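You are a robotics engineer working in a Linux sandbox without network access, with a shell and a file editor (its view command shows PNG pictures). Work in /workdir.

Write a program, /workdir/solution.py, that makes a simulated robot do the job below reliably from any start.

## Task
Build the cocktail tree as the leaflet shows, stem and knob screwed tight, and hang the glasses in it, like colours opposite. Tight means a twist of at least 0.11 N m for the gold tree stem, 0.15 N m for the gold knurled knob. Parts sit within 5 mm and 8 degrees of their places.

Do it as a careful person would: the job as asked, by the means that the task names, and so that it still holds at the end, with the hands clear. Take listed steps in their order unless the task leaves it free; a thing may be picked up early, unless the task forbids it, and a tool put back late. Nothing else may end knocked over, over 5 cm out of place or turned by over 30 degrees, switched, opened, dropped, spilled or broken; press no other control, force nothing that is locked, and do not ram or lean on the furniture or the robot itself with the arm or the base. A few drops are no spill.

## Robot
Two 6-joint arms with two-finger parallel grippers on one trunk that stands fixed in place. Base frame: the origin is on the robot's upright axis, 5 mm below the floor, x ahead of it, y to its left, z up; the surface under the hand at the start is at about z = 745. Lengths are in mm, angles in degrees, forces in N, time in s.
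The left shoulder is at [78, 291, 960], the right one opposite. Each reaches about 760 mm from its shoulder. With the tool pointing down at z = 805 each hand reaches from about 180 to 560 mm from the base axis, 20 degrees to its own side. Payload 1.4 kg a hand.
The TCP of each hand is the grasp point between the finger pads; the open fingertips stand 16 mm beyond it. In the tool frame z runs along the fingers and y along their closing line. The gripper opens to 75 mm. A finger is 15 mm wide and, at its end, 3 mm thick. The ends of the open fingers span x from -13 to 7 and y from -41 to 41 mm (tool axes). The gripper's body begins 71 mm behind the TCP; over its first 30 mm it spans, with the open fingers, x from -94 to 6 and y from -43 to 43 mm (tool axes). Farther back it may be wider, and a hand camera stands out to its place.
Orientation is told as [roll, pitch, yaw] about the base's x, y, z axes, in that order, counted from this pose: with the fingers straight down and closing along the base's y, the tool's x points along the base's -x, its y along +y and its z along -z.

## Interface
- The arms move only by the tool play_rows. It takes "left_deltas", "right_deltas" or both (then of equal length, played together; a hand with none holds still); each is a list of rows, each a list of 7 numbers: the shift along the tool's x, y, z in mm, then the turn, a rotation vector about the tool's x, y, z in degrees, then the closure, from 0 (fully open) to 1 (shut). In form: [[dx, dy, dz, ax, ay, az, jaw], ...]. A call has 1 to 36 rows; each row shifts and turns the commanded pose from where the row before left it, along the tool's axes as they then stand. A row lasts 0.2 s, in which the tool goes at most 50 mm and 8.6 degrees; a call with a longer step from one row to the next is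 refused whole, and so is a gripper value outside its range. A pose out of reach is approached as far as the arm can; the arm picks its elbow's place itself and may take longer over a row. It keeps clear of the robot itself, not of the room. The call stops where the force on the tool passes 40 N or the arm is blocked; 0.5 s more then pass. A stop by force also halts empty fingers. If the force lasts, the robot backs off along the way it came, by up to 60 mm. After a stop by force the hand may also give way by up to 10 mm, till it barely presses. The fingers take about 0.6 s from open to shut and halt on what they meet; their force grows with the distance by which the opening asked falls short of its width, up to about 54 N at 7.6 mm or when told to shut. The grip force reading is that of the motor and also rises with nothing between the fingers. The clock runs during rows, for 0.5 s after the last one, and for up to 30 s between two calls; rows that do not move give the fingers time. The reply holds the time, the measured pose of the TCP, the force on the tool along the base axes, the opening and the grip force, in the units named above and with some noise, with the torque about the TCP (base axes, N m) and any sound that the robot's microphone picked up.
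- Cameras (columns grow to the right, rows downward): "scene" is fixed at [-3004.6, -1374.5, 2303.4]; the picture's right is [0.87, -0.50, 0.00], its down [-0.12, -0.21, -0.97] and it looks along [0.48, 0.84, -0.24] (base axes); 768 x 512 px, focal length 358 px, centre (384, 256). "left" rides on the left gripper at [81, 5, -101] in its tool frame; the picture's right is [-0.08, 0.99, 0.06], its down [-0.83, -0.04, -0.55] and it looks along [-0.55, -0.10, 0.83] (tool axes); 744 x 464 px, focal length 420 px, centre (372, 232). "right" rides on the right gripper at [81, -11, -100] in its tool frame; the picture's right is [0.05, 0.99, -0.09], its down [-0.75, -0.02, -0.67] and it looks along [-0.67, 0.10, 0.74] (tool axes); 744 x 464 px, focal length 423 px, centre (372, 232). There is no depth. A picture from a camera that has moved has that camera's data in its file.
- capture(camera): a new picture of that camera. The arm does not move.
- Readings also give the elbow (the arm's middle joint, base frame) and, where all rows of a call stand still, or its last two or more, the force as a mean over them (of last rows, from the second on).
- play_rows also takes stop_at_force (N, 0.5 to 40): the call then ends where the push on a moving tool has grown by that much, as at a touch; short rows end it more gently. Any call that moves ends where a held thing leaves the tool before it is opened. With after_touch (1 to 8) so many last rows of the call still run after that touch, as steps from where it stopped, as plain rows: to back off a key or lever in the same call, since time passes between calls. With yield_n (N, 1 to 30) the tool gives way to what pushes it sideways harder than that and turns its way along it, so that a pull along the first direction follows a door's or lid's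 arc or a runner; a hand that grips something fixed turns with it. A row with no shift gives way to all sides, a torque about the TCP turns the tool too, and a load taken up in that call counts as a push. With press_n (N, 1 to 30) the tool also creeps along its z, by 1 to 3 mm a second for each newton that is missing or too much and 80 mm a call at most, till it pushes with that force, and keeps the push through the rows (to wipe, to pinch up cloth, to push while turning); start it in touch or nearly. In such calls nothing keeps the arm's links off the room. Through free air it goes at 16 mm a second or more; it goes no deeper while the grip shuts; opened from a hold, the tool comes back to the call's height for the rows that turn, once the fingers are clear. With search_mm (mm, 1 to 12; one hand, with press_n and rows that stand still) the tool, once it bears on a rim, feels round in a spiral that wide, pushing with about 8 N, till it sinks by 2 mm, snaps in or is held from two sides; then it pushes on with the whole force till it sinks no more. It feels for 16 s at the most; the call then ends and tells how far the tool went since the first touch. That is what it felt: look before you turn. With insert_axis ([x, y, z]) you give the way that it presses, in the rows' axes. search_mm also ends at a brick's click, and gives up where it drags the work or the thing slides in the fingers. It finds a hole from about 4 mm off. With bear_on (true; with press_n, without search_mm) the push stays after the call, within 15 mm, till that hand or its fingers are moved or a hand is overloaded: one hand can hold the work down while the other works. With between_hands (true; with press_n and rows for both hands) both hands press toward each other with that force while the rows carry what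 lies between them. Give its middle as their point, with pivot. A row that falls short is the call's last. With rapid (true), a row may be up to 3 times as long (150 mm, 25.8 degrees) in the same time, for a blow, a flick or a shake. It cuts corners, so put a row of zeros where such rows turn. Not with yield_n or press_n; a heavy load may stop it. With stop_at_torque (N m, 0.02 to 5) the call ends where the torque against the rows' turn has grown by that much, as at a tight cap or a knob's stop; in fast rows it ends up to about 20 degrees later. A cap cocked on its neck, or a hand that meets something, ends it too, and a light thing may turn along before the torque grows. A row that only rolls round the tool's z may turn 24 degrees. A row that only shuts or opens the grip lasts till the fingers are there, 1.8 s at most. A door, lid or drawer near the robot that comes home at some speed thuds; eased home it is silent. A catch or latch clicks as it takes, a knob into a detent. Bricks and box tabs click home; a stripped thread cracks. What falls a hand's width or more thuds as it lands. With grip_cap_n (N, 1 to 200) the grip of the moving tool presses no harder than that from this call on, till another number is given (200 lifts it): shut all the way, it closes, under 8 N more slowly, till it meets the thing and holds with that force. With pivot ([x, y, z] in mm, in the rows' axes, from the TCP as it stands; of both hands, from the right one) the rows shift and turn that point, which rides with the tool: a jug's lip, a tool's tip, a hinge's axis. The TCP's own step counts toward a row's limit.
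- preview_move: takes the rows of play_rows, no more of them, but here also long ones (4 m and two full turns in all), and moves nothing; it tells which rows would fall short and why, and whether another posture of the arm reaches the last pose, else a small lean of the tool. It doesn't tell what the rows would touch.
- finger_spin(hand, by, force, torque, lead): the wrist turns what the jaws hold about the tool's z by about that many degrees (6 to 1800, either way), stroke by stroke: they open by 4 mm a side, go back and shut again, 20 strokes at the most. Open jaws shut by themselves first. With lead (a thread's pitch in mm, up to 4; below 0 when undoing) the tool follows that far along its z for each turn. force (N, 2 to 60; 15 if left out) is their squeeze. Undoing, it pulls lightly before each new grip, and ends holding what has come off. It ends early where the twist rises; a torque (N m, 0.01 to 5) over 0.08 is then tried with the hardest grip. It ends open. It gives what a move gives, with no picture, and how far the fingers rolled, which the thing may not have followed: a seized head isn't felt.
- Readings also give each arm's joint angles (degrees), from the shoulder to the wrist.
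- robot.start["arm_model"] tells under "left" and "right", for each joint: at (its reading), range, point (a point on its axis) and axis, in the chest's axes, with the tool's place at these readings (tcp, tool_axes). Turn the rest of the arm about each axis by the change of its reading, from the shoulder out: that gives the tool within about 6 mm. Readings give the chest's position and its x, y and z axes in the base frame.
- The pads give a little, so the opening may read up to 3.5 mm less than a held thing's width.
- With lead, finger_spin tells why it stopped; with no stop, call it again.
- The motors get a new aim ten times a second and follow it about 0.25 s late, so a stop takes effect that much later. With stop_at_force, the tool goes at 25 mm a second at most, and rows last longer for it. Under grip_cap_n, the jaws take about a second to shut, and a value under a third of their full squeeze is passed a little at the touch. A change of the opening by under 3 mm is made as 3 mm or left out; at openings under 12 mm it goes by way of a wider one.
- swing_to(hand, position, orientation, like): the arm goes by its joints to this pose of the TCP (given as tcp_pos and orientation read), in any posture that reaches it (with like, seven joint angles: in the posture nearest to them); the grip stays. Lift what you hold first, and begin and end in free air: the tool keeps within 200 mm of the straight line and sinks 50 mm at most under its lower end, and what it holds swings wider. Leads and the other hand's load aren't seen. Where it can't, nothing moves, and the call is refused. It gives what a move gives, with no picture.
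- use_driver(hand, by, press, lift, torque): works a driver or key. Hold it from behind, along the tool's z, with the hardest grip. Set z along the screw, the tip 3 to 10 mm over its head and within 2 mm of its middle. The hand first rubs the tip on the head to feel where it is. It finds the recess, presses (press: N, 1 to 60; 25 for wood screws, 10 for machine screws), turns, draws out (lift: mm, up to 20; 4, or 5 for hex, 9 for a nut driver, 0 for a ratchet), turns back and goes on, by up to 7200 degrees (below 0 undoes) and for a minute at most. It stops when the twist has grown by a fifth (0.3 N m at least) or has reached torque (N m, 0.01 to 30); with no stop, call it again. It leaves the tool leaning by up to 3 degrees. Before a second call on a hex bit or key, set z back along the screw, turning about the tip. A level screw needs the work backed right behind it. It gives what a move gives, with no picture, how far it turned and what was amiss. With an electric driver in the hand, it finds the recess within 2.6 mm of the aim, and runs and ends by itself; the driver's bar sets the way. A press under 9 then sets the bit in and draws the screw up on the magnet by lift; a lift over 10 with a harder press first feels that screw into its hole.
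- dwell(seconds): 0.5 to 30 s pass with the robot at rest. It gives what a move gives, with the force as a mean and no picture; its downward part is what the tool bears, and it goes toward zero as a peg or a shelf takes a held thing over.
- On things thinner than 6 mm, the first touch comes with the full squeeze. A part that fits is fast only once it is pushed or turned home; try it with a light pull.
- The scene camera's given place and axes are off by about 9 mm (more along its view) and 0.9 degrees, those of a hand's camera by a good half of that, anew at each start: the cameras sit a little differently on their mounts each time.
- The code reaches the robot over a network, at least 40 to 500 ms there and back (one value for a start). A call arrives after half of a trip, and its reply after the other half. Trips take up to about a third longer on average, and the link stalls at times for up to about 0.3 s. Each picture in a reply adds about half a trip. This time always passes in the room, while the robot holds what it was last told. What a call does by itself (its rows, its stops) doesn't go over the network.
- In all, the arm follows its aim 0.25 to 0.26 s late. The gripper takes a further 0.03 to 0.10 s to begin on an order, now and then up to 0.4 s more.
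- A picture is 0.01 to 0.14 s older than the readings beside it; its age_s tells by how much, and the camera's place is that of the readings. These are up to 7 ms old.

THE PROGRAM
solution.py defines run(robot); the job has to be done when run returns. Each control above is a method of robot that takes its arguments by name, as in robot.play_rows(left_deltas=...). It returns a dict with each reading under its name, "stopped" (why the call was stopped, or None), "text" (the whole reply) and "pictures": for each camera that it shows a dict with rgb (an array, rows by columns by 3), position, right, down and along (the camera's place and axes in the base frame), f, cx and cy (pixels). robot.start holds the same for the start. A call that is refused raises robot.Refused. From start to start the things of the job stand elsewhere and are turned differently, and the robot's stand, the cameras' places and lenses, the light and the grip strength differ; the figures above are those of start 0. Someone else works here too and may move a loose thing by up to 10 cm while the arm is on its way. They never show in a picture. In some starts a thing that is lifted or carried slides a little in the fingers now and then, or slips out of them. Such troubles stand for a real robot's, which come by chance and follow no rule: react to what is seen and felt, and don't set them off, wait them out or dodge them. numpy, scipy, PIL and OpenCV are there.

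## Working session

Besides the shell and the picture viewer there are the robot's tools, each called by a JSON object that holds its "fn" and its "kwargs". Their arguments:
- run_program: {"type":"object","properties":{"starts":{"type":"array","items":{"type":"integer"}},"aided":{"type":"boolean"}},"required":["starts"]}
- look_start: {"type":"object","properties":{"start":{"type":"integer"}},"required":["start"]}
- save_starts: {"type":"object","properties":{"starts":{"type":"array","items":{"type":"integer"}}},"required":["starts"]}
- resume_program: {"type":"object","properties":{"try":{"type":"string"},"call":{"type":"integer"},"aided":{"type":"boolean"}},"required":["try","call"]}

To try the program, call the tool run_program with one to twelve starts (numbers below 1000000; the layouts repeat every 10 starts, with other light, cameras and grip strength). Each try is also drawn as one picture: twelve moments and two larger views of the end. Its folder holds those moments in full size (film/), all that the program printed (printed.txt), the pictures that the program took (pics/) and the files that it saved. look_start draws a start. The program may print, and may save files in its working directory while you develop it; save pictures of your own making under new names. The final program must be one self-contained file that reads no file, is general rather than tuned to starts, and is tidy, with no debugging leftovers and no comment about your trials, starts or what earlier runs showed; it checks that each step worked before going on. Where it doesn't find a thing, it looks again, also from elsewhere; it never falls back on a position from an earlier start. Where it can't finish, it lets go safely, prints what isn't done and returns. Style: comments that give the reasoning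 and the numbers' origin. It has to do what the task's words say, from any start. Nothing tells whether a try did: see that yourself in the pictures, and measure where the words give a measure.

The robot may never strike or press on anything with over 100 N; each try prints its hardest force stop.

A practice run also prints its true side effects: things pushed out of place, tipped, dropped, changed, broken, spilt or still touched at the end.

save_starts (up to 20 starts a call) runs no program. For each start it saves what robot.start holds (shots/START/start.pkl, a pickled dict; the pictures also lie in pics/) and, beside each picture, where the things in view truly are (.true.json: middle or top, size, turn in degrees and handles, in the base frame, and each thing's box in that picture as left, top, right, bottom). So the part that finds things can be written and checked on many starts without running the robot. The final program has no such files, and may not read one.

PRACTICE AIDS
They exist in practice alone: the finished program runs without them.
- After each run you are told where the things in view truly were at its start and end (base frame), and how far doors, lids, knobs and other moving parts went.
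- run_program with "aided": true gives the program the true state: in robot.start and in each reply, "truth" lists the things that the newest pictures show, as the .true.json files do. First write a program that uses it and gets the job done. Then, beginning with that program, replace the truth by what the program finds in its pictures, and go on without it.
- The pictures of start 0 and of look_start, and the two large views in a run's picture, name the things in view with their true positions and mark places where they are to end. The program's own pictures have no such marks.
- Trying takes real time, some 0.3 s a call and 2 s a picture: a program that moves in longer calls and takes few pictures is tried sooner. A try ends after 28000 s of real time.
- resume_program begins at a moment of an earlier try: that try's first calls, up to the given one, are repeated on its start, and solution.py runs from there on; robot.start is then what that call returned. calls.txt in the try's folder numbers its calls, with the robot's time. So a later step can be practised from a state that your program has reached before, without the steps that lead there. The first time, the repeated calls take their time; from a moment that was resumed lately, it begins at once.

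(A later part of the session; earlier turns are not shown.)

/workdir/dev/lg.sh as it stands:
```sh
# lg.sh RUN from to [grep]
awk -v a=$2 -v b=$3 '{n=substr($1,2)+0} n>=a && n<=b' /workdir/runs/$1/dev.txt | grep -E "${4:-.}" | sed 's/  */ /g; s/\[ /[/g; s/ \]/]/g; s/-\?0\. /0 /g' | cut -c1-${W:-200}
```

```bash
cd /workdir/dev; W=170 bash lg.sh 051_start107 0 240 | cut -c1-170 | head -150
```

```text
[0 0] PIC 1 l 0.2s 0 
[0 0] PIC 2 r 4.7s 10 NEW foot[556.1 -2.5 757.5]; NEW pink[405.3 -391.2 774.]; NEW pink[615. -189.3 774.]; NEW purp[469.3 -160.4 774.]; NEW purp[354.1 -174.1 774.]; NEW h
[0 0] CHECKPOINT 
[1 7] l 9 [-62.5 250.4 -169.4 -4.9 -41. -11.3] 0.0 -> [302.2 365.5 1107.9] [0.2 -39.7 15.1] F [1. -0.5 0.5] t 0.06 w 75.1 0.1 
[2 8] l {'position': [302.2, 365.5, 1107.9], 'orientation': [0.19999999999999868, -39.7, 15.100000000000001], 'like': [-14.990546445303712, -24.675295838582446, 0.0, 99.7
[3 12] r 13 [-188. 258.7 173.1 -18.9 -23. -78.5] 0.0 -> [334.6 108.4 903.] [0.1 -28.1 79.5] F [3.4 3.3 1.3] t -0.03 w 75.1 0.1 
[4 12] PIC 3 r 2.7s 6 foot[-5.2 -1.6 0 0 0 -0.] unseen; pink[3.3 -4.8 0 0 0 -0.] unseen; purp[-1.5 -5.6 0 0 0 -0.] unseen; hub[-5.7 -5.5 0 0 0 1.2] unseen; hub[-10.9 -3.5
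[5 20] r 24 [-6.4 -214.3 -107. 30.2 4.7 158.9] 0.0 -> [352.2 -183.9 947.1] [0.1 -3.5 -80.6] F [1.7 0.1 -0.1] t 0.02 w 75.1 0.0 
[6 20] PIC 4 r 0.3s 5 
[7 26] r 19 [108.3 114.6 -4.6 -7.6 0.5 -129.7] 0.0 -> [280.9 -9.6 948.9] [0.9 -4. 48.3] F [-3.6 -4.5 -2.7] t -0.05 w 75.1 0.0 
[8 26] PIC 5 r 1.6s 8 GONE hub
[9 31] r 12 [19.2 8.9 -1.1 4.7 -0.2 70.6] 0.0 -> [258.3 -10.4 947.4] [0.2 -3.4 -21.6] F [1.1 1.4 -0.3] t 0.05 w 75.1 0.0 
[10 31] PIC 6 r 0.9s 11 
[10 31] >> look_anew branch[678.9 436.6 743.3]
[11 35] r 11 [-202.2 -295.3 -171.9 -2.8 -35.5 -11.2] 0.0 -> [303.5 -363.3 1109.7] [-0.2 -39.8 -15.] F [1.4 1.4 1.2] t -0.03 w 75.1 0.0 
[12 36] r {'position': [303.5, -363.3, 1109.7], 'orientation': [-0.2000000000000003, -39.79999999999999, -14.999999999999998], 'like': [-14.180172747153422, -24.453759218
[13 39] l 11 [-110 -16.9 379.1 3.1 10.1 4.2] 0.0 -> [598. 420 864.2] [0.2 -29.5 10.1] F [-4. -1. -0.4] t 0.01 w 75.1 0.1 
[14 39] PIC 7 l 1.1s 0 
[14 39] >> look_anew branch[678.9 436.6 743.3]
[15 42] l 8 [17.4 -63.3 6.1 -21.6 -9.1 -33.9] 0.0 -> [617.9 358. 850.9] [-0.2 -39.4 49.8] F [1. 0.2 0.2] t -0.05 w 75.1 0.0 
[16 42] PIC 8 l 0.3s 0 
[16 42] >> look_anew branch[678.9 436.6 743.3]
[17 46] l 13 [-1.9 125.4 2.4 41.7 -0.2 68.9] 0.0 -> [592. 484. 849.5] [0.2 -39.7 -30.1] F [-7.3 -4.4 -0.2] t 0.1 w 75.1 0.1 
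[18 46] PIC 9 l 0.6s 0 
[19 50] l 9 [185.5 -74.7 -217.5 7.2 32.7 20.7] 0.0 -> [331.2 576. 960.1] [0.1 -5.9 -49.9] F [3.8 3. 0.6] t 0.07 w 75.1 0.1 
[20 50] PIC 10 l 0.6s 0 
[21 54] l 12 [-86.7 -167.7 -168.6 -21.1 -25.2 -65.2] 0.0 -> [303.5 364.8 1107.5] [-0.2 -39.8 15.] F [1.8 1.4 4.2] t -0.08 w 75.1 0.1 
[22 55] l {'position': [303.5, 364.8, 1107.5], 'orientation': [-0.1999999999999971, -39.79999999999998, 14.999999999999996], 'like': [-15.079210764625856, -24.60471018223
[23 57] r 8 [-1.1 -89. 178. 9.6 35.4 25.] 0.0 -> [330.9 -469.1 949.8] [0 -4.5 -41.5] F [-0.2 0.5 1.2] t 0.0 w 75.1 0.1 
[24 57] PIC 11 r 0.2s 2 
[25 62] r 18 [-243.2 573.4 190.3 -41.2 -25.9 -103.] 0.0 -> [466.4 101.2 917.] [2.2 -39. 67.5] F [7.6 4.8 1.3] t 0.05 w 75.1 0.0 
[26 62] PIC 12 r 0.3s 5 
[26 62] >> set_aside knob[356. -85.2 748.9]
[26 62] >> fetch knob[356. -85.2 748.9] 
[26 62] >> pick right knob[356. -85.2 748.9] 
[27 66] r 10 [229.8 -55.2 22.7 17.8 33.6 48.4] 0.4 -> [352.9 -75. 801.8] [0.8 0.1 19.7] F [-3. -2.6 0.3] t 0.05 w 45.1 0.0 
[28 66] PIC 13 r 0.4s 8 
[29 68] r 2 [-1.7 -3.9 25.3 0.5 0.4 0.5] 0.52 -> [357.9 -77.6 781.7] [0.5 0.1 19.] F [0.6 1.4 1.8] t -0.03 w 35.9 0.1 
[30 69] r 1 [1.9 0.9 5.1 0.1 0.3 -0.2] 0.52 -> [354.5 -77.5 776.3] [0.3 0.3 19.3] F [-1. -1.5 1.] t -0.02 w 35.9 0.2 
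[31 70] r 3 [-1.4 -0.3 21.5 -0.1 0.1 0.1] 0.52 -> [356.5 -77.5 755.7] [0.5 0.2 19.] F [0.4 0.7 0.9] t -0.02 w 35.9 0.0 
[32 72] r 2 [0 0 0 0 0 0.] 1.0 {'grip_cap_n': 30} -> [355.9 -78. 753.] [0.3 0.7 19.1] F [-1.2 0 -0.2] t 0.04 w 21.9 30.0 
[33 73] r 4 [0.4 0 -29.8 0 0 -0.] 1.0 -> [355.4 -79. 777.6] [0.2 1. 19.] F [-2.5 -1.5 -0.5] t 0.0 w 21.9 29.7 
[34 73] PIC 14 r 0.3s 5 HELD knob[-0.1 0.3 -2.5 0 -0.1 0.4] s0.89/0.73
[34 73] >> put_down right stop[297.5 -300 748.8][1. 0 0.] 
[35 80] r 24 [-29.7 -248.2 -13.5 6.9 -4.5 18.5] 1.0 -> [325. -293. 783.8] [-0.2 0.3 -1.1] F [-4.1 -0.2 1.3] t 0.02 w 21.9 30.3 
[36 80] PIC 15 r 0.3s 6 HELD knob[0.3 0 -0.5 0 -0.1 -0.] s0.85/0.69
[37 82] r 3 [1.5 -0.3 24.8 -0.3 0.2 0.1] 1.0 -> [324.1 -293.4 760.] [0.3 0.3 -1.3] F [0.1 1.4 1.2] t 0.02 w 21.9 30.1 
[38 83] r 4 [0.3 -0.4 10.9 0.1 0 0.2] 1.0 -> [323.6 -295.3 752.] [0.2 0.2 -1.4] F [-2.2 -0.2 3.8] t 0.0 w 21.9 29.8 
[39 84] r 1 [0 0 0 0 0 0.] 0.52 -> [324.6 -295.3 750.8] [0.2 -0.1 -1.4] F [-0.4 0 2.] t -0.06 w 35.9 0.0 
[40 86] r 4 [0.4 0.3 -37.7 0 0 0.] 0.52 -> [320.8 -294.8 782.5] [0.2 0.5 -1.3] F [0.2 0.5 -2.3] t 0.02 w 35.9 0.1 
[41 86] PIC 16 r 0.3s 5 foot[0.1 4.1 0 0 0 -0.] unseen; pink[0.4 4.2 0 0 0 -0.] unseen; stem[0.6 4. 0 0 0 0.1] s0.95/0.19; bran[-0.2 4.1 0 0 0 0.1] unseen; rest[-0.5 4. 0
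[41 86] CHECKPOINT 
[41 86] >> set_aside hub[367.6 20.3 749.5]
[41 86] >> fetch hub[367.6 20.3 749.5] 
[41 86] >> pick right hub[367.6 20.3 749.5] 
[42 91] r 18 [-78.5 300.8 -17.5 0.3 -0.4 -3.7] 0.07 -> [361.2 23. 811.1] [0.9 -0.1 2.7] F [5.5 4.5 -0.9] t 0.01 w 69.9 0.1 
[43 91] PIC 17 r 0.9s 7 
[44 94] r 3 [2.1 1.2 32. 0.1 0.6 -0.2] 0.07 -> [357.6 23.6 778.7] [0.6 0.8 3.] F [-2.6 -2.4 -0.2] t -0.07 w 69.9 0.0 
[45 95] r 3 [-1.3 0.6 22. -0.2 -0.2 0.1] 0.07 -> [359. 26.4 756.2] [0.6 0.5 2.9] F [5.6 4. -1.4] t 0.08 w 69.9 0.0 
[46 96] r 1 [0.6 -1.9 -0.5 -0.2 0.1 -0.] 0.07 -> [355.5 24. 751.9] [0.6 1. 2.9] F [-2.7 -3.3 0.4] t 0.0 w 69.9 0.1 
[47 97] r 1 [-2.9 0.4 -4.8 -0.2 -0.4 -0.] 0.07 -> [359.2 24.1 755.6] [0.7 0.8 2.7] F [-0.9 -0.7 -0.2] t 0.0 w 69.9 0.1 
[48 98] r 1 [0.7 0.4 -1. -0.1 -0.2 -0.2] 0.07 -> [358.6 24.8 755.8] [0.9 0.5 3.1] F [3.9 3.7 -1.3] t -0.01 w 69.9 0.0 
[49 100] r 2 [0 0 0 0 0 0.] 1.0 {'grip_cap_n': 25} -> [358.4 24. 756.7] [0.9 0.4 3.1] F [-0.1 -0.5 0.1] t 0.0 w 55.9 23.7 
[50 101] r 4 [0 0.4 -29.8 0 0 -0.] 1.0 -> [358.7 25. 782.1] [0.9 0.4 3.2] F [4.8 3.4 -2.1] t 0.07 w 55.9 24.4 
[51 101] PIC 18 r 0.3s 5 HELD hub[-0.7 0 0.8 0.2 0 -0.1] s0.82/0.63
[51 101] >> put_down right stop[280 -420 736.6][0 0 1.] 
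[52 107] r 23 [-201.6 -362.4 101.6 15.3 16.5 92.] 1.0 -> [282.3 -419.8 784.8] [-0.4 -0.5 -91.7] F [-3.4 3.3 -0.3] t 0.01 w 55.9 23.9 
[53 107] PIC 19 r 0.2s 2 HELD hub[-0.1 0 0.1 0 -0.1 -0.] s0.99/0.76
[54 109] r 3 [1.2 -1.1 23.7 -0.4 0.6 0.3] 1.0 -> [281.1 -417.2 760.6] [0 0.4 -91.9] F [-0.2 0.2 1.4] t -0.03 w 55.9 24.5 
[55 110] r 4 [-1.2 0.5 9.5 0.1 -0.3 0.1] 1.0 -> [282. -417.9 755.1] [0.2 0.3 -92.2] F [-2.4 1.2 4.9] t -0.03 w 55.9 24.2 
[56 112] r 1 [0 0 0 0 0 0.] 0.07 -> [280.8 -417.5 752.4] [0 0.4 -92.1] F [1.3 -0.2 -0.8] t -0.03 w 69.9 0.0 
[57 113] r 4 [0.1 0.2 -37.6 0 0 -0.] 0.07 -> [281.1 -417.4 786.] [0 0.3 -92.2] F [0.1 -0.8 -0.8] t -0.03 w 69.9 0.0 
[58 113] PIC 20 r 0.2s 2 
[58 113] CHECKPOINT 
[58 113] >> draw_foot
[59 120] r 25 [-54.1 544.4 14.8 -36. -25.4 -116.2] 0.4 -> [519.8 -9.7 825.5] [2.2 -30.5 29.6] F [-4.1 -3.5 0.2] t 0.0 w 46.2 0.0 
[60 120] PIC 21 r 0.8s 4 
[61 122] r 3 [2.4 1.1 30.6 -0.3 0.5 -0.2] 0.71 -> [529.2 -3. 797.1] [2.2 -30 29.8] F [-2.2 -1.5 0.7] t -0.03 w 22.4 0.0 
[62 124] r 3 [-2.3 0.9 21.8 -0.2 -0.1 -0.] 0.71 -> [541. 6. 782.5] [2.2 -30.5 30.1] F [-5.1 -2.4 1.] t 0.0 w 22.4 0.0 
[63 124] r 1 [3.2 -0.1 1.7 0 0.4 0.3] 0.71 -> [541.2 5.6 782.] [2.4 -30.5 29.9] F [-1.4 -1.5 1.9] t 0.0 w 22.4 0.4 
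[64 125] r 1 [2.9 0.4 1.3 0.1 0.4 0.1] 0.71 -> [541.3 5.9 782.2] [2.3 -30.5 30.] F [2. 1.2 2.7] t 0.01 w 22.4 0.7 
[65 126] r 1 [3.2 0.1 1.4 0 0.4 0.2] 0.71 -> [541. 5.8 781.9] [2.4 -30.5 29.9] F [0.9 -0.2 2.9] t 0.02 w 22.4 0.4 
[66 130] r 2 [0 0 0 0 0 0.] 1.0 {'grip_cap_n': 7} -> [540.8 7.1 781.7] [2.3 -30.8 29.9] F [-2.2 -2.2 2.5] t 0.07 w 7.0 39.4 
[67 131] r 2 [0 0 0 0 0 0.] 1.0 {'grip_cap_n': 200} -> [540.8 7.1 781.6] [2.3 -30.8 29.9] F [-1.2 -1.8 2.6] t 0.09 w 7.0 39.3 
[68 132] r 4 [20 8.8 -9.9 0 0 0.] 1.0 -> [538.9 6.9 782.4] [2. -35.4 29.5] F [8.6 3.1 0.4] t 0.1 w 7.3 39.1 
[69 134] r 4 [20.4 8.7 -9.2 0 0 0.] 1.0 -> [529.6 4.5 782.3] [1.6 -38.2 28.2] F [14. 6.8 1.1] t -0.04 w 7.3 39.9 
[70 135] r 4 [20.4 8.8 -9.2 0 0 0.] 1.0 -> [512.7 -0.7 781.2] [1.6 -38.8 27.] F [10 1.8 -0.3] t 0.03 w 7.3 40.0 
[71 137] r 4 [19.8 9.1 -10 0 0 0.] 1.0 -> [488.1 -7.8 781.3] [1.3 -38.6 26.1] F [11. 1.2 0.2] t -0.04 w 7.3 40.1 
[72 138] r 4 [19.9 9.4 -9.6 0 0 0.] 1.0 -> [466.8 -13.1 780.9] [0.8 -38.6 25.7] F [10.1 0.8 0.5] t -0.02 w 7.3 40.2 
[73 140] r 4 [19.7 9.7 -9.7 0 0 0.] 1.0 -> [445.2 -16.8 780.7] [0.2 -39. 25.3] F [9.9 -0.3 -0.5] t -0.02 w 7.3 40.1 
[74 141] r 4 [19.7 9.8 -9.7 0 0 0.] 1.0 -> [424. -19.3 780.8] [-0.6 -39.3 25.5] F [10.9 -1.6 0.] t -0.13 w 7.3 40.0 
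[75 143] r 6 [-51.4 -26.8 11. 5.5 -10.5 3.1] 1.0 -> [426.8 -21.4 781.3] [-0.7 -39.5 25.] F [-0.8 -2.2 0.4] t -0.06 w 7.3 39.7 
[76 144] r 1 [0 0 0 0 0 0.] 0.71 -> [426.9 -20.9 781.6] [-0.7 -39.7 25.] F [1.1 -0.5 0.2] t -0.03 w 22.4 0.0 
[77 146] r 4 [0.5 0.4 -37.6 0 0 0.] 0.71 -> [404.3 -28.7 809.] [-0.6 -39.6 25.6] F [2.1 1.2 -1.] t 0.0 w 22.4 0.2 
[78 146] PIC 22 r 0.4s 7 foot[9.5 -0.9 0.2 0 0 0.] s0.93/0.74
[78 146] CHECKPOINT 
[78 146] >> draw_foot
[79 151] r 15 [-65.8 3.7 10.8 19.2 32.4 54.9] 0.4 -> [437.6 -16.3 832.6] [0.1 0.3 -29.1] F [-4.8 -1.7 1.] t 0.01 w 45.4 0.1 
[80 151] PIC 23 r 0.2s 4 
[81 153] r 2 [-1.2 -3.6 29.7 0 0.5 0.7] 0.71 -> [436.1 -19.8 805.2] [0.4 0.8 -29.7] F [6.1 4.8 0.4] t 0.0 w 22.4 0.0 
[82 154] r 4 [-0.6 0.4 24.1 0.2 -0.1 0.1] 0.71 -> [436.1 -19.4 781.3] [0.5 0.8 -30.] F [-0.1 1.1 1.1] t 0.04 w 22.4 0.0 
[83 156] r 2 [0 0 0 0 0 0.] 1.0 {'grip_cap_n': 7} -> [436.5 -19.8 780.6] [0.2 0.9 -30.1] F [-0.5 0.3 2.5] t 0.04 w 7.3 31.3 
[84 158] r 2 [0 0 0 0 0 0.] 1.0 {'grip_cap_n': 200} -> [436.4 -19.7 780.6] [0.2 1. -30.1] F [-0.7 -0.4 1.5] t 0.04 w 7.3 31.5 
[85 159] r 4 [19.4 -14.1 1.2 0 0 0.] 1.0 -> [432.5 -18.2 781.4] [3.4 -1.2 -31.] F [9.5 2.4 2.6] t 0.14 w 7.8 33.3 
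[86 161] r 4 [19.1 -14.5 1.8 0 0 0.] 1.0 -> [429.9 -18.3 781.9] [6.5 -4.4 -32.1] F [10.2 1.7 1.4] t 0.15 w 8.1 35.5 
[87 162] r 4 [19.1 -14.5 2.2 0 0 0.] 1.0 -> [427.7 -18.1 782.1] [9.3 -7.6 -33.5] F [11. 1.9 0.3] t 0.15 w 8.4 36.9 
[88 164] r 4 [19. -14.6 2.4 0 0 0.] 1.0 -> [412.9 -17.8 782.3] [10.9 -9.2 -34.5] F [11.1 1.5 0.1] t 0.01 w 8.4 36.9 
[89 165] r 4 [18.6 -15.2 2.5 0 0 0.] 1.0 -> [395.8 -17.7 782.4] [12.2 -10 -35.4] F [11.9 2.8 1.4] t 0.03 w 8.4 38.1 
[90 167] r 4 [17.9 -16. 2.6 0 0 0.] 1.0 -> [378.5 -18.5 781.9] [13.6 -10.7 -35.7] F [12.3 0.7 2.2] t 0.0 w 8.6 38.0 
[91 168] r 4 [17. -16.9 2.1 0 0 0.] 1.0 -> [359.4 -19.3 782.5] [14.9 -11.1 -36.2] F [12.6 1. 2.5] t 0.04 w 8.6 38.0 
[92 170] r 4 [14.7 -18.9 2.7 0 0 0.] 1.0 -> [341.5 -21.4 782.6] [16.4 -11.2 -36.5] F [15.3 3.3 -0.7] t 0.04 w 8.6 37.8 
[93 171] r 4 [7.6 -18.1 2.6 0 0 0.] 1.0 -> [322.8 -25.7 782.] [17.1 -10.3 -36.2] F [11.7 3.3 2.2] t -0.02 w 8.4 38.1 
[94 174] r 11 [-55.4 84.4 -6.5 -16.6 -12.2 4.2] 1.0 -> [329.6 -23.2 784.7] [18.3 -11.1 -37.2] F [0.5 0 1.9] t -0.08 w 8.4 36.7 
[95 175] r 1 [0 0 0 0 0 0.] 0.71 -> [330.1 -21.9 785.4] [18.7 -10.8 -36.8] F [-0.4 0.4 0.2] t -0.04 w 22.4 0.0 
[96 177] r 4 [0.6 -0.9 -37.6 0 0 -0.] 0.71 -> [314.3 -30.7 815.3] [17.4 -10.6 -36.] F [1.3 0.5 -2.] t 0.01 w 22.4 0.0 
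[97 177] PIC 24 r 0.8s 4 foot[14.5 0.1 0 0 0 -0.] s0.90/0.66
[97 177] CHECKPOINT 
[97 177] >> set_aside branch[349.6 184.7 742.5]
[97 177] >> fetch branch[349.6 184.7 742.5] 
[97 177] >> pick right branch[349.6 184.7 742.5] 
[98 183] r 15 [-33.3 189.1 80.7 -18.5 1.1 -92.] 0.4 -> [335.1 186.4 805.3] [2.1 -29.5 60.2] F [-3.8 -8.1 0.4] t -0.06 w 45.4 0.0 
[99 183] PIC 25 r 0.8s 5 
[100 186] r 2 [3.6 1.4 28.8 -0.2 0.2 -0.2] 0.67 -> [338.8 195.8 776.7] [2.3 -29.2 60.2] F [0.7 2.7 -0.2] t -0.09 w 25.4 0.3 
[101 186] r 1 [-2.2 1.3 -1. -0.2 -0.2 -0.1] 0.67 -> [336.7 199.4 778.4] [2.8 -29.6 60.4] F [-0.7 -2. 1.1] t -0.02 w 25.4 0.1 
[102 188] r 3 [0.6 -2.6 21.3 0.4 0.2 0.1] 0.67 -> [341.5 207.9 761.7] [2.5 -29.4 60.6] F [-4.9 -10.1 1.6] t 0.03 w 25.4 0.1 
[103 189] r 1 [0.9 -1.6 2. 0.2 0 0.2] 0.67 -> [343.1 207.4 760.3] [2.5 -29.3 60.5] F [-2.2 -1.7 0.2] t -0.02 w 25.4 0.0 
[104 190] r 2 [0 0 0 0 0 0.] 1.0 {'grip_cap_n': 200} -> [344.4 207.5 760.4] [2.6 -29.6 60.4] F [4.3 6.6 -0.6] t -0.05 w 11.1 52.4 
[105 192] r 4 [-14.5 0.8 -26.1 0 0 0.] 1.0 -> [342.4 202.9 776.7] [2.6 -28.1 60.4] F [-4.2 -6. -0.8] t -0.05 w 11.1 52.0 
[106 192] PIC 26 r 0.4s 5 HELD bran[0.3 -0.1 -0.9 0.5 0.3 -0.2] s0.95/0.67
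[106 192] >> put_down right stop[564.9 -356.8 758.][-0.1 -0.2 1.] 
[107 200] r 31 [361.6 -452.8 -201.7 1.5 -0.4 1.9] 1.0 -> [550 -372.5 787.] [2.1 -29.8 58.2] F [0.6 -0.4 -0.3] t 0.0 w 11.1 51.7 
[108 200] PIC 27 r 1.5s 7 stem m1; HELD bran[0.1 -0.1 0 -0.1 0.1 0.2] s0.88/0.65
[109 203] r 3 [14. 0 20.1 0.3 0.4 0.2] 1.0 -> [549.1 -373.4 764.4] [1.9 -29.4 58.] F [1.7 -0.3 -0.9] t 0.03 w 11.1 51.6 
[110 204] r 4 [6.4 0.6 9.6 -0.1 -0.1 0.] 1.0 -> [549.5 -372.6 756.4] [1.9 -29.5 58.2] F [4.1 -1.8 0.] t 0.06 w 11.1 52.0 
[111 205] r 1 [0 0 0 0 0 0.] 0.67 -> [549.4 -374.2 754.6] [1.8 -29.6 58.] F [-0.7 0 1.2] t 0.0 w 25.1 0.0 
[112 207] r 4 [-0.1 0.2 -37.7 0 0 0.] 0.67 -> [538.4 -390.3 779.9] [2.3 -29.1 57.7] F [0.6 0.4 -1.3] t -0.03 w 25.1 0.0 
[113 207] PIC 28 r 1.2s 7 stem m2
[113 207] CHECKPOINT 
[113 207] >> look_anew stem[496.6 -253.1 756.]
[114 211] r 10 [-121.5 106.6 -60.3 -1.8 25.1 -10.6] 0.0 -> [483.2 -273.3 883.6] [0.1 -4.3 68.4] F [-3.8 -0.5 -0.7] t 0.0 w 75.1 0.1 
[115 211] PIC 29 r 0.3s 5 
[115 211] >> set_aside branch[406.5 370.9 742.5]
[115 211] >> fetch branch[406.5 370.9 742.5] 
[115 211] >> pick left branch[406.5 370.9 742.5] 
[116 245] r 14 [137.2 -19. -283. 29.2 -27.4 80.1] 0.0 -> [305.5 -363.3 1110.] [-0.1 -40.2 -14.3] F [2.2 -1.7 3.3] t 0.14 w 75.1 0.0 
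[117 246] r {'position': [305.5, -363.3, 1110.0], 'orientation': [-0.10000000000000094, -40.20000000000001, -14.3], 'like': [-14.39979021102752, -24.428406005168974, 0.0,
[118 249] l 13 [-23.1 -35.1 328.6 21.4 33. 69.7] 0.4 -> [419.2 352.2 811.] [-0.1 1. -55.] F [-3.3 0.3 -0.4] t 0.05 w 45.1 0.1 
[119 249] PIC 30 l 0.4s 0 
[120 251] l 3 [0.5 0.3 -65. 0 0 -0.] 0.4 -> [418.6 351.9 871.9] [-0.4 1.2 -55.1] F [-0.5 0.3 -1.4] t -0.01 w 45.1 0.1 
[121 251] PIC 31 l 0.6s 0 
```

```bash
cd /workdir; cat src/d_vision.py; sed -n 260,510p src/f_world.py
```

```text
# ======================================================================================================
# Pictures
# ======================================================================================================

# Each material's hue angle in the plane of (log R/G, log G/B) after white balance on the table: centre,
# half width, and the chroma from which it counts. Measured in hand-camera pictures under varied light.
HUES = {GOLD: (87, 25, 0.25), WALNUT: (32, 26, 0.10), MARBLE: (158, 42, 0.06), BEECH: (55, 20, 0.16),
        PINK: (-20, 23, 0.085), PURPLE: (-70, 26, 0.085)}


def ramp(value, middle, width):
    return np.clip((value - middle) / width + 0.5, 0, 1)


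def sample(image, at):
    """Bilinear samples of an image at an array of pixel positions."""
    at = at.astype(np.float32)
    return cv2.remap(image, at[..., 0], at[..., 1], cv2.INTER_LINEAR, borderMode=cv2.BORDER_REPLICATE)


class Picture:
    """A hand camera's picture, with a 0..1 map for each material. Poses here are in the camera's frame."""

    def __init__(self, data, whites):
        self.rgb, self.f = data["rgb"], data["f"]
        self.centre = np.array([data["cx"], data["cy"]]) - 0.5
        self.size = np.array(self.rgb.shape[1::-1])
        smooth = cv2.GaussianBlur(self.rgb.astype(np.float32), (0, 0), 0.9)
        red, green, blue = cv2.split(smooth)
        a, b = np.log((red + 6) / (green + 6)), np.log((green + 6) / (blue + 6))  # 6: tames the grain of dark pixels
        self.bright = cv2.max(red, cv2.max(green, blue))
        neutral = (self.bright < 246) & (green > 90) & (abs(a) < 0.22) & (abs(b) < 0.22)
        # The table is white, so most neutral pixels tell the camera's colour cast; `whites` keeps its history.
        if neutral.mean() > 0.25 or not whites:
            whites.append([np.median(c[neutral][::7]) if neutral.any() else 0.0 for c in (a, b)])
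        white = np.median(whites, axis=0)
        self.chroma, hue = cv2.cartToPolar(a - float(white[0]), b - float(white[1]), angleInDegrees=True)
        self.chroma -= float(norm(white)) * ramp(self.bright, 246, 8)  # clipped pixels have lost the cast
        self.maps = {}
        for colour, (middle, half, least) in HUES.items():
            off = abs(abs(hue - (middle + 180) % 360) - 180)
            self.maps[colour] = ramp(half - off, 0, 8) * ramp(self.chroma, least, least)
        self.maps[BEECH] *= ramp(-self.chroma, -0.58, 0.1)  # it can be as yellow as gold, but is paler
        # A flat gold face that mirrors a lamp is whiter than the table, which is what any wide white patch shows.
        dimmest = cv2.min(red, cv2.min(green, blue))
        table = max(np.percentile(dimmest[::6, ::6], 92), cv2.erode(dimmest[::6, ::6], np.ones((8, 8))).max() - 8)
        glare = ramp(dimmest, max(212.0, float(table) + 22), 10)
        self.maps[GOLD] = np.maximum(self.maps[GOLD], cv2.dilate(glare, np.ones((3, 3), np.uint8)))
        self.maps[BLACK] = ramp(-self.bright, -115, 130) * ramp(-self.chroma, -0.3, 0.2)
        # Glossy walnut and marble can look plain dark grey, and glare cannot be told from an overexposed table.
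        plain = 1 - np.max([self.maps[colour] for colour in HUES if colour != BEECH], axis=0)
        dark = plain * ramp(-self.bright / float(np.percentile(self.bright[::6, ::6], 90)), -0.5, 0.2)
        self.may_be = dict(self.maps)
        for colour, alike in ((WALNUT, dark), (MARBLE, dark), (GOLD, ramp(dimmest, 244, 12))):
            self.may_be[colour] = np.maximum(self.maps[colour], 0.7 * alike)
        # Shadows change brightness but not colour, so colour differences weigh more in locating an edge.
        self.tones = cv2.merge([(red + green + blue) / 3, 2 * (red - green), 2 * (green - blue)])

    def project(self, points):
        return points[..., :2] / np.maximum(points[..., 2:], 1.0) * self.f + self.centre

    def rays(self, pixels):
        xy = (np.asarray(pixels, float) - self.centre) / self.f
        return np.concatenate([xy, np.ones(xy.shape[:-1] + (1,))], axis=-1)

    def inside(self, pixels, margin=0):
        return ((pixels >= margin) & (pixels <= self.size - 1 - margin)).all(-1)

    def paint(self, bodies, grow=0):
        """Mask of the pixels that the (shape, pose) bodies cover."""
        mask = np.zeros(self.rgb.shape[:2], np.uint8)
        for shape, M in bodies:
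            for corners in shape.corners:
                points = apply(M, corners)
                if points[:, 2].min() > 4:
                    hull = cv2.convexHull((self.project(points) * 8).astype(np.int32))
                    cv2.fillConvexPoly(mask, hull, 1, shift=3)
        return cv2.dilate(mask, np.ones((2 * grow + 1,) * 2, np.uint8)) if grow else mask


class Outline:
    """The edges of a shape at pose M that a picture should show, given the other (shape, pose) bodies."""

    def __init__(self, picture, shape, M, others=()):
        back = inv(M)
        local, tangent, outward, colour, contour = shape.edges(back[:3, 3])
        points = apply(M, local)
        pixels = picture.project(points)
        across = np.cross(points, tangent @ M[:3, :3].T)  # normal of the plane through eye and edge
        length = norm(across, axis=1) / norm(points, axis=1)
        normal = unit(across[:, :2]) * np.sign((across * (outward @ M[:3, :3].T)).sum(1))[:, None]
        beside = picture.rays(pixels + 3 * normal) * points[:, 2:]
        keep = picture.inside(pixels, 4) & (points[:, 2] > 20) & (length > 0.25)
        outer = contour & np.isinf(shape.entry(back[:3, 3], apply(back, beside)))
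        outer |= contour & (colour != shape.colours[0]) & (norm(local[:, :2], axis=1) > 10)  # gold boss on marble
        self.whole = max(1, (outer & (length > 0.25)).sum())
        for other, N in others:
            if keep.any() and overlap_in_view(shape, M, other, N):
                there, index = inv(N), np.flatnonzero(keep)
                share = other.entry(there[:3, 3], apply(there, np.vstack([points[index], beside[index]])))
                share = share.reshape(2, -1)
                # An edge is lost behind another body, and also in front of one of the same material.
                keep[index] = (share.min(0) > 1) & ~(np.isfinite(share[1]) & (colour[index] == other.colours[0]))
        self.local, self.pixels, self.normal = local[keep], pixels[keep], normal[keep]
        self.colour, self.outer = colour[keep], outer[keep]

    def search(self, picture, reach):
        """Looks along each normal for the edge; returns its offset in pixels and a 0..1 strength."""
        offsets = np.arange(-reach - 4, reach + 5)
        lines = self.pixels[:, None] + offsets[:, None] * self.normal[:, None]
        side = self.normal[:, None, ::-1] * [1, -1]
        tones = (sample(picture.tones, lines + side) + sample(picture.tones, lines - side)) / 2
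        slope = norm(tones[:, 2:] - tones[:, :-2], axis=2)[:, 2:-2]
        before, here, after = slope[:, :-2], slope[:, 1:-1], slope[:, 2:]
        material = np.zeros(lines.shape)
        for colour, (k, maps) in itertools.product(set(self.colour), enumerate((picture.maps, picture.may_be))):
            material[self.colour == colour, :, k] = sample(maps[colour], lines[self.colour == colour])
        mean = (material[:, :-2] + material[:, 1:-1] + material[:, 2:]) / 3
        drop = np.clip(mean[:, :-6] - mean[:, 6:], 0, 1).max(2)  # the material inside, something else outside
        # Inner edges have no such test, so they count only once the fit is close.
        kind = np.where(self.outer[:, None], drop, 0.6 * (reach <= 3) * (here > 10))
        strength = kind * here / (here + 15) * ((here >= before) & (here > after))
        best = (strength * (1 - 0.4 * (offsets[4:-4] / reach) ** 2)).argmax(1)
        low, top, high, strength = (v[np.arange(len(best)), best] for v in (before, here, after, strength))
        return best - reach + np.clip(0.5 * (high - low) / (2 * top - low - high + 1e-6), -0.5, 0.5), strength


def overlap_in_view(a, A, b, B):
    p, q = apply(A, a.middle), apply(B, b.middle)
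    cones = np.arcsin(min(1, a.radius / norm(p))) + np.arcsin(min(1, b.radius / norm(q)))
    return angle_between(p, q) * DEG < cones


class Fit:
    """A shape's pose fitted to the edges in a picture, from a guess M with covariance `loose`."""

    def __init__(self, picture, shape, M, loose, others=(), reaches=(12, 8, 5, 3, 2), begin=None):
        self.M, self.support, self.count, self.share = M if begin is None else begin, 0.0, 0, 0.0
        stiff = np.zeros((7, 7))
        stiff[:6, :6] = np.linalg.inv(loose + 1e-6 * np.eye(6))
        stiff[6, 6] = 1 / 0.25 ** 2  # blur and sharpening move a whole outline in or out by about 0.25 px
        swell = 0.0
        for reach in reaches:
            outline = Outline(picture, shape, self.M, others)
            if outline.outer.sum() < 10:
                return
            offset, strength = outline.search(picture, reach)
            found = outline.pixels + offset[:, None] * outline.normal
            # Neighbouring samples share their errors, so at most one for each 6 px, and 60 in all, count fully.
            cells = len(np.unique((outline.pixels // 6) @ [1, 1000]))
            # Close by, the shapes' own errors of about 0.2 mm outweigh the 0.35 px by which edges scatter.
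            worth = min(cells, 60) / len(offset) / (1 + (0.2 / 0.35 * picture.f / norm(self.M[:3, 3])) ** 2)
            for scale in (0.6 * reach, 0.3 * reach, 0.25 * reach):
                points = apply(self.M, outline.local)
                miss = ((picture.project(points) - found) * outline.normal).sum(1) + swell * outline.outer
                pull = np.c_[outline.normal, -(outline.normal * points[:, :2]).sum(1) / points[:, 2]]
                pull *= picture.f / points[:, 2:]
                J = np.c_[pull, np.cross(points - self.M[:3, 3], pull) * DEG, outline.outer]
                weight = worth * ramp(strength, 0.25, 0.4) / (1 + (miss / scale) ** 2) ** 2 / (0.7 * scale) ** 2
                H, g = J.T @ (J * weight[:, None]), -J.T @ (miss * weight)
                step = np.linalg.solve(H + stiff, g - stiff @ np.r_[step_between(M, self.M), swell])
                self.M, swell = nudged(self.M, step), swell + step[6]
        # What the picture alone says about a step from self.M, with the swell eliminated.
        g = g - H @ step
        g[6] -= stiff[6, 6] * swell
        link = H[:6, 6] / (H[6, 6] + stiff[6, 6])
        self.information, self.gradient = H[:6, :6] - np.outer(link, H[6, :6]), g[:6] - link * g[6]
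        self.outline, self.found = outline, found
        self.agrees = (abs(miss) < 1.3) & (strength > 0.12)
        self.count = int(self.agrees[outline.outer].sum())
        self.support = self.count / outline.outer.sum()  # of the outline that should show
        self.share = self.count / outline.whole  # of the whole outline


                                       for maps, share in ((self.picture.maps, 0.15), (self.picture.may_be, 0.33)))

    def track(self, thing, may_have_moved):
        """Looks for a known thing where it should be. True: found. False: missing. None: out of sight."""
        world, picture, kind = self.world, self.picture, thing.kind
        M, J = world.relative(self.camera, thing)
        middle, radius = apply(M, kind.shape.middle), kind.shape.radius
        if middle[2] < 30 or norm(middle) > 900 or not picture.inside(
                picture.project(middle), -picture.f * radius / middle[2]):
            return None
        thing.tried_from.append(self.camera.T[:3, 3])
        others = self.others(thing)
        if thing.parent is not world.table and kind is STEM:
            others += [(GOLD_GROUND, inv(self.camera.T) @ foot.T) for foot in world.loose(FOOT)]
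        outline = Outline(picture, kind.shape, M, others)
        showing = outline.outer.sum() / outline.whole
        if outline.outer.sum() < 20 or showing < 0.15:
            return None
        known = J @ world.P @ J.T
        at_middle = step_map(np.eye(3), middle - M[:3, 3])
        sideways = np.cross(unit(middle), np.eye(3)) @ at_middle[:3]
        blur = np.sqrt(np.trace(sideways @ known @ sideways.T)) * picture.f / middle[2]  # in pixels
        from_middle = np.linalg.inv(at_middle)
        loose = 4 * known + from_middle @ spread(1, 1.5) @ from_middle.T
        begins = [M, self.slide(kind, M, others, 3 * blur)] if blur > 5 else [M]
        fits = [Fit(picture, kind.shape, M, loose, others, (10, 6, 4, 3, 2), begin) for begin in begins]
        fit = unmoved = max(fits, key=lambda f: f.count * f.support)
        moves = self.moves(thing) if may_have_moved else []
        if moves:  # a thing that has slid along itself still fits its old outline in part
            loose = loose + sum(J[:, thing.slots] @ move @ J[:, thing.slots].T for move, _ in moves)
            begins = [M, self.slide(kind, M, others, 3 * blur + 25 * picture.f / middle[2])]
            if thing.parent in world.arms and fit.support < 0.7:
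                begins += [M @ inv(thing.local) @ slip @ thing.local for slip in SLIPS]
            fits = [Fit(picture, kind.shape, M, loose, others, (20, 12, 8, 5, 3, 2), begin) for begin in begins]
            fit = max([unmoved, *fits], key=lambda f: f.count * f.support * (1.3 if f is unmoved else 1))
        found = self.convincing(kind, fit, 0.42 if fit is unmoved and blur <= 5 else 0.55)
        found &= fit.share > (0.25 if blur > 5 else 0.08)
        if found and not world.absorb(self.camera, thing, kind.shape, fit, 30):
            if not may_have_moved:
                return False
            found = thing.confirmed and fit.support > 0.55 and any(
                fit.share > share and self.follow(thing, fit, move) for move, share in moves)
        if not found:
            return False if showing > 0.45 and norm(middle) < 650 or thing.parent is not world.table else None
        self.sighted(thing, fit)
        return True

    def moves(self, thing):
        """The ways in which a thing can have moved: (covariance, share of its outline that has to bear it out)."""
        if thing.parent in self.world.arms:  # to overrule the holder's much nearer camera takes a fuller view
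            overrule = thing.parent is not self.arm and thing.seen_in == self.world.pictures - 1
            return [(about_pads(thing.local, (8, 0, 8), (0, 15, 0)), max(0.35, thing.share) if overrule else 0.2)]
        if thing.parent is self.world.table:
            return [(spread((15, 15, 0), (0, 0, 15)), 0.25)] + [(spread(8, 10), 0.65)] * (thing.kind in PARTS)
        return [(spread(0, (0, 0, 15)) if thing.seated else spread(8, 10), 0.25)]

    def follow(self, thing, fit, move):
        """Takes in the fit if that move explains it."""
        world = self.world
        world.loosen(thing, move)
        if not world.absorb(self.camera, thing, thing.kind.shape, fit, 30):
            world.loosen(thing, -move)
            return False
        if thing.parent is world.table and move[2, 2]:
            world.settle(thing)
        return True

    def sighted(self, thing, fit):
        thing.seen_from.append(self.camera.T[:3, 3])
        thing.seen_in, thing.misses, thing.fit, thing.share = self.world.pictures, 0, fit, fit.share

    def evidence(self, colour, hidden):
        """+1 where the material shows, -1 where it does not, 0 where nothing can be said."""
        evidence = 2 * self.picture.maps[colour] - 1
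        if colour == GOLD:  # gold can glare white
            evidence[(self.picture.bright > 250) & (evidence < -0.4)] = -0.4
        return evidence * (1 - hidden)

    def match(self, kind, stack, evidence, around, reach):
        """Slides the silhouette of each pose in a stack over the evidence; returns the scores and shifted poses."""
        picture = self.picture
        middles = stack[:, :3, :3] @ kind.shape.middle + stack[:, :3, 3]
        cell = max(1.0, kind.cell * picture.f / middles[0, 2])
        points = kind.bulk @ stack[:, :3, :3].transpose(0, 2, 1) + stack[:, None, :3, 3]
        cells = np.rint((picture.project(points) - picture.project(middles)[:, None]) / cell).astype(int)
        half, steps = min(int(abs(cells).max()), 90), int(reach / cell) + 1
        corner = around - cell * (half + steps)
        patch = cv2.warpAffine(evidence, np.c_[np.eye(2) * cell, corner], (2 * (half + steps) + 1,) * 2,
                               flags=cv2.INTER_LINEAR | cv2.WARP_INVERSE_MAP)
        up = self.camera.T[2, :3]
        scores, moved = [], []
        for M, middle, at in zip(stack, middles, np.clip(cells, -half, half) + half):
            template = np.zeros((2 * half + 1,) * 2, np.float32)
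            template[at[:, 1], at[:, 0]] = 1
            _, score, _, where = cv2.minMaxLoc(cv2.matchTemplate(patch, template, cv2.TM_CCORR))
            ray = picture.rays(around + (np.array(where) - steps) * cell)
            steep = max(unit(ray) @ up, unit(middle) @ up) < -0.3  # then keep the height, else the distance
            scores.append(score * cell ** 2)
            moved.append(shifted(M, ray * ((middle @ up) / (ray @ up) if steep else middle[2]) - middle))
        return np.array(scores), moved

    def slide(self, kind, M, others, reach):
        near = norm(apply(M, kind.shape.middle)) + 10
        hidden = self.picture.paint([(shape, N) for shape, N in others if shape.colours[0] in (BLACK, kind.colour)
                                     or shape.radius < 80 and norm(apply(N, shape.middle)) < near])
        around = self.picture.project(apply(M, kind.shape.middle))
        return self.match(kind, M[None], self.evidence(kind.colour, hidden), around, min(reach, 120))[1][0]

    def map_table(self):
        """Counts for each cell of the table's plane how often it looked white and how often not."""
        picture, world = self.picture, self.world
        grid = np.stack([*np.meshgrid(MAP_X, MAP_Y, indexing="ij"), np.full(world.white.shape, world.height)], -1)
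        points = apply(inv(self.camera.T), grid)
        pixels = picture.project(points)
        shows = picture.inside(pixels, 2) & (points[..., 2] > 50) & (norm(points, axis=-1) < 2.5 * (
            self.camera.T[2, 3] - world.height)) & (sample(picture.paint(self.others(), 6), pixels) == 0)
        white = (sample(picture.chroma, pixels) < 0.09) & (sample(picture.bright, pixels) > 0.45 * np.percentile(
            picture.bright[::8, ::8], 90))
        world.white += shows & white
        world.not_white += shows & ~white

    def on_plane(self, pixel, height):
        C = self.camera.T
        ray = C[:3, :3] @ self.picture.rays(pixel)
        return C[:3, 3] + ray * (self.world.height + height - C[2, 3]) / min(ray[2], -1e-3)

    def discover(self):
        """Tries to explain each patch of a part's material that no known thing accounts for."""
        picture = self.picture
        for colour in (MARBLE, BEECH, PINK, PURPLE, WALNUT, GOLD):
            kinds, tried = [k for k in KINDS if k.colour == colour], np.zeros(picture.bright.shape, np.uint8)
            if not set(kinds) & set(self.world.lacking()):
                continue
            least = {MARBLE: 5000, BEECH: 4000, GOLD: 300}.get(colour, 1100)  # mm2: about a third of a silhouette
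            hidden = None
            for _ in range(10):
                if hidden is None:
                    others = self.others()
                    hidden = self.explained(colour, others)
                free = (picture.maps[colour] > 0.5).astype(np.uint8) & ~hidden & ~tried
                free = cv2.morphologyEx(cv2.medianBlur(free, 3), cv2.MORPH_CLOSE, np.ones((5, 5), np.uint8))
                _, labels, stats, centres = cv2.connectedComponentsWithStats(free)
                patches = []
                for label in np.flatnonzero(stats[1:, cv2.CC_STAT_AREA] > 80) + 1:
                    at = self.on_plane(centres[label], 15)
                    depth = apply(inv(self.camera.T), at)[2]
                    area = stats[label, cv2.CC_STAT_AREA] * (depth / picture.f) ** 2
                    boss = any(t.kind is FOOT and norm((t.T[:3, 3] - self.on_plane(centres[label], BOSS_TOP))[:2]) < 15
                               for t in self.world.things) and colour == GOLD
                    if least < area < 35 * least and depth < 850 and not boss and self.surrounded(labels == label) \
                            and self.world.table_margin(at[None], wary=False)[0] > 0:
                        patches.append((area, label))
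                if not patches:
                    break
                label = max(patches)[1]
                corner, size = stats[label, :2], stats[label, 2:4]
                kind, fit = self.identify(kinds, corner + size / 2, size.max() / 2, stats[label, cv2.CC_STAT_AREA],
                                          self.evidence(colour, hidden), others)
                if fit and self.add(kind, fit):
                    hidden = None
                else:
                    tried |= labels == label

    def surrounded(self, patch):
        """Whether a patch has table top beside it, unlike the floor or the things on other furniture."""
        picture = self.picture
        patch = patch[::2, ::2].astype(np.uint8)
        around = cv2.dilate(patch, np.ones((15, 15), np.uint8)) > patch
        table = (picture.chroma < 0.1) & (picture.bright > 85) | (picture.maps[MARBLE] > 0.5)
        return table[::2, ::2][around].mean() > 0.15

    def explained(self, colour, bodies):
        """The pixels in which no further thing of that material could show."""
        picture = self.picture
        taken = picture.paint([b for b in bodies if b[0].colours[0] in (BLACK, colour) or b[0].radius < 85], 3)
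        if colour == WALNUT:  # beech has the same hue but is brighter
            light = picture.bright > 0.72 * np.percentile(picture.bright[::8, ::8], 90)
            taken |= picture.paint([b for b in bodies if b[0] is REST.shape], 3) & light
        return taken

    def challenge(self, thing):
        """A branch's ring fits whichever way its bar points, so a poor fit has to stand against other poses."""
        old = thing.fit
        if old.support < 0.88 and old.share > 0.6 * old.support:
            others, around = self.others(thing), self.picture.project(apply(old.M, RING_MIDDLE))
            evidence = self.evidence(GOLD, self.explained(GOLD, others))
            _, fit = self.identify([BRANCH], around, 45 * self.picture.f / old.M[2, 3], 300, evidence, others)
            if fit and self.merit(fit) > 1.2 * self.merit(old) and norm(step_between(old.M, fit.M)[3:]) > 12:
                if abs(apply(self.camera.T @ fit.M, BRANCH.skin)[:, 2].min() - self.world.height) < 12:
                    self.put(thing, fit)

    def identify(self, kinds, around, reach, area, evidence, others):
        """Tries every resting pose of the kinds on a patch; returns the kind and fit that explain it best."""
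        back = inv(self.camera.T)
        best = (0, None, None)
        for kind in kinds:
            stack = []
            for R, height in kind.rests:
                upright = R[2, 2] > 0.99
                period = 1 if upright and kind.shape.is_round else kind.period if upright else 360
                for yaw in range(0, period, 12 if kind.shape.radius > 50 else 18):
                    turned = rot(yaw * Z) @ R
                    middle = turned @ kind.shape.middle
                    stack.append(back @ pose(turned, self.on_plane(around, height + middle[2]) - middle))
            reach = max(reach, 0.6 * kind.shape.radius * self.picture.f / stack[0][2, 3])
            scores, moved = self.match(kind, np.array(stack), evidence, around, reach)
            for index in np.argsort(-scores)[:8 if kind is BRANCH else 3]:
                if scores[index] < 0.12 * min(area, 3000):
                    break
                M = moved[index]
                about = step_map(back, M[:3, 3] - apply(M, kind.shape.middle))
                tilt = 12 if kind is BRANCH else 4
                loose = about @ spread(12, (tilt, tilt, 15)) @ about.T
                fit = Fit(self.picture, kind.shape, M, loose, others, (14, 9, 6, 4, 3, 2))
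                if self.convincing(kind, fit, 0.55 if kind in GLASSES else 0.66) and fit.share > 0.38:
                    best = max(best, (self.merit(fit) * kind.shape.spacing, kind, fit), key=lambda entry: entry[0])
        return best[1:]

    def merit(self, fit):
        """From above a branch looks much the same on its back. That is rare, and without a prop it then lies level."""
        up = (self.camera.T @ fit.M)[2]
        return fit.count * fit.support ** 2 * (1 if up[2] > -0.5 else 0.85 if abs(up[0]) < 0.13 else 0.55)

    def add(self, kind, fit):
        """Enters a newly found thing; it replaces one of its kind that has gone missing."""
        world = self.world
        local = inv(world.table.T) @ self.camera.T @ fit.M
        for other in world.things:
            alike = other.kind.colour == kind.colour or (other.kind, kind) == (REST, HUB)  # its end grain is dark
            if alike and other.seen_in == world.pictures and other.kind.shape.radius >= kind.shape.radius:
                if (other.kind.shape.distance(apply(inv(other.fit.M) @ fit.M, kind.bulk)) < 1).mean() > 0.3:
                    return False  # it is a piece of that other thing
        same = [t for t in world.things if t.kind is kind]
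        gone = [t for t in same if t.seen_in < world.pictures and (kind is FOOT or t.misses and t in world.loose())]
        thing = min(gone, key=lambda t: norm(t.local[:3, 3] - local[:3, 3]), default=None)
        if thing is None or thing.confirmed and norm(thing.local[:3, 3] - local[:3, 3]) > 160:
            if kind is FOOT and same:
                return False
            thing = world.enter(Thing(kind, world.table, local), np.zeros((6, 6)))
            world.things.append(thing)
        self.put(thing, fit)
        return True

    def put(self, thing, fit):
        world = self.world
        world.attach(thing, world.table, inv(world.table.T) @ self.camera.T @ fit.M, spread(40, 20))
        world.absorb(self.camera, thing, thing.kind.shape, fit)
        world.settle(thing)
        self.sighted(thing, fit)
```

```bash
cd /workdir; ls runs/051_start107/pics | head -70 | tr '\n' ' '; python3 - <<'EOF'
import cv2,glob,numpy as np
fs=sorted(f for f in glob.glob('runs/051_start107/pics/*left.png'))
print(len(fs),fs)
ims=[cv2.imread(f) for f in fs[:8]]
ims=[ims[i] for i in (0,1,4,5,6,7)]
m=np.vstack([np.hstack(ims[i:i+2]) for i in (0,2,4)])
cv2.imwrite('/tmp/m.png',m)
EOF
```

```text
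000_left.json 000_left.png 000_right.json 000_right.png 000_scene.json 000_scene.png 005_right.json 005_right.png 008_right.json 008_right.png 011_right.json 011_right.png 014_right.json 014_right.png 019_left.json 019_left.png 022_left.json 022_left.png 024_left.json 024_left.png 027_left.json 027_left.png 032_right.json 032_right.png 035_right.json 035_right.png 037_right.json 037_right.png 045_right.json 045_right.png 048_right.json 048_right.png 054_right.json 054_right.png 057_right.json 057_right.png 066_right.json 066_right.png 069_right.json 069_right.png 075_right.json 075_right.png 078_right.json 078_right.png 099_right.json 099_right.png 102_right.json 102_right.png 121_right.json 121_right.png 124_right.json 124_right.png 131_right.json 131_right.png 134_right.json 134_right.png 139_right.json 139_right.png 142_right.json 142_right.png 147_left.json 147_left.png 149_left.json 149_left.png 155_right.json 155_right.png 160_left.json 160_left.png 165_left.json 165_left.png 21 ['runs/051_start107/pics/000_left.png', 'runs/051_start107/pics/019_left.png', 'runs/051_start107/pics/022_left.png', 'runs/051_start107/pics/024_left.png', 'runs/051_start107/pics/027_left.png', 'runs/051_start107/pics/147_left.png', 'runs/051_start107/pics/149_left.png', 'runs/051_start107/pics/160_left.png', 'runs/051_start107/pics/165_left.png', 'runs/051_start107/pics/167_left.png', 'runs/051_start107/pics/175_left.png', 'runs/051_start107/pics/221_left.png', 'runs/051_start107/pics/223_left.png', 'runs/051_start107/pics/226_left.png', 'runs/051_start107/pics/229_left.png', 'runs/051_start107/pics/238_left.png', 'runs/051_start107/pics/240_left.png', 'runs/051_start107/pics/247_left.png', 'runs/051_start107/pics/254_left.png', 'runs/051_start107/pics/262_left.png', 'runs/051_start107/pics/270_left.png']
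```

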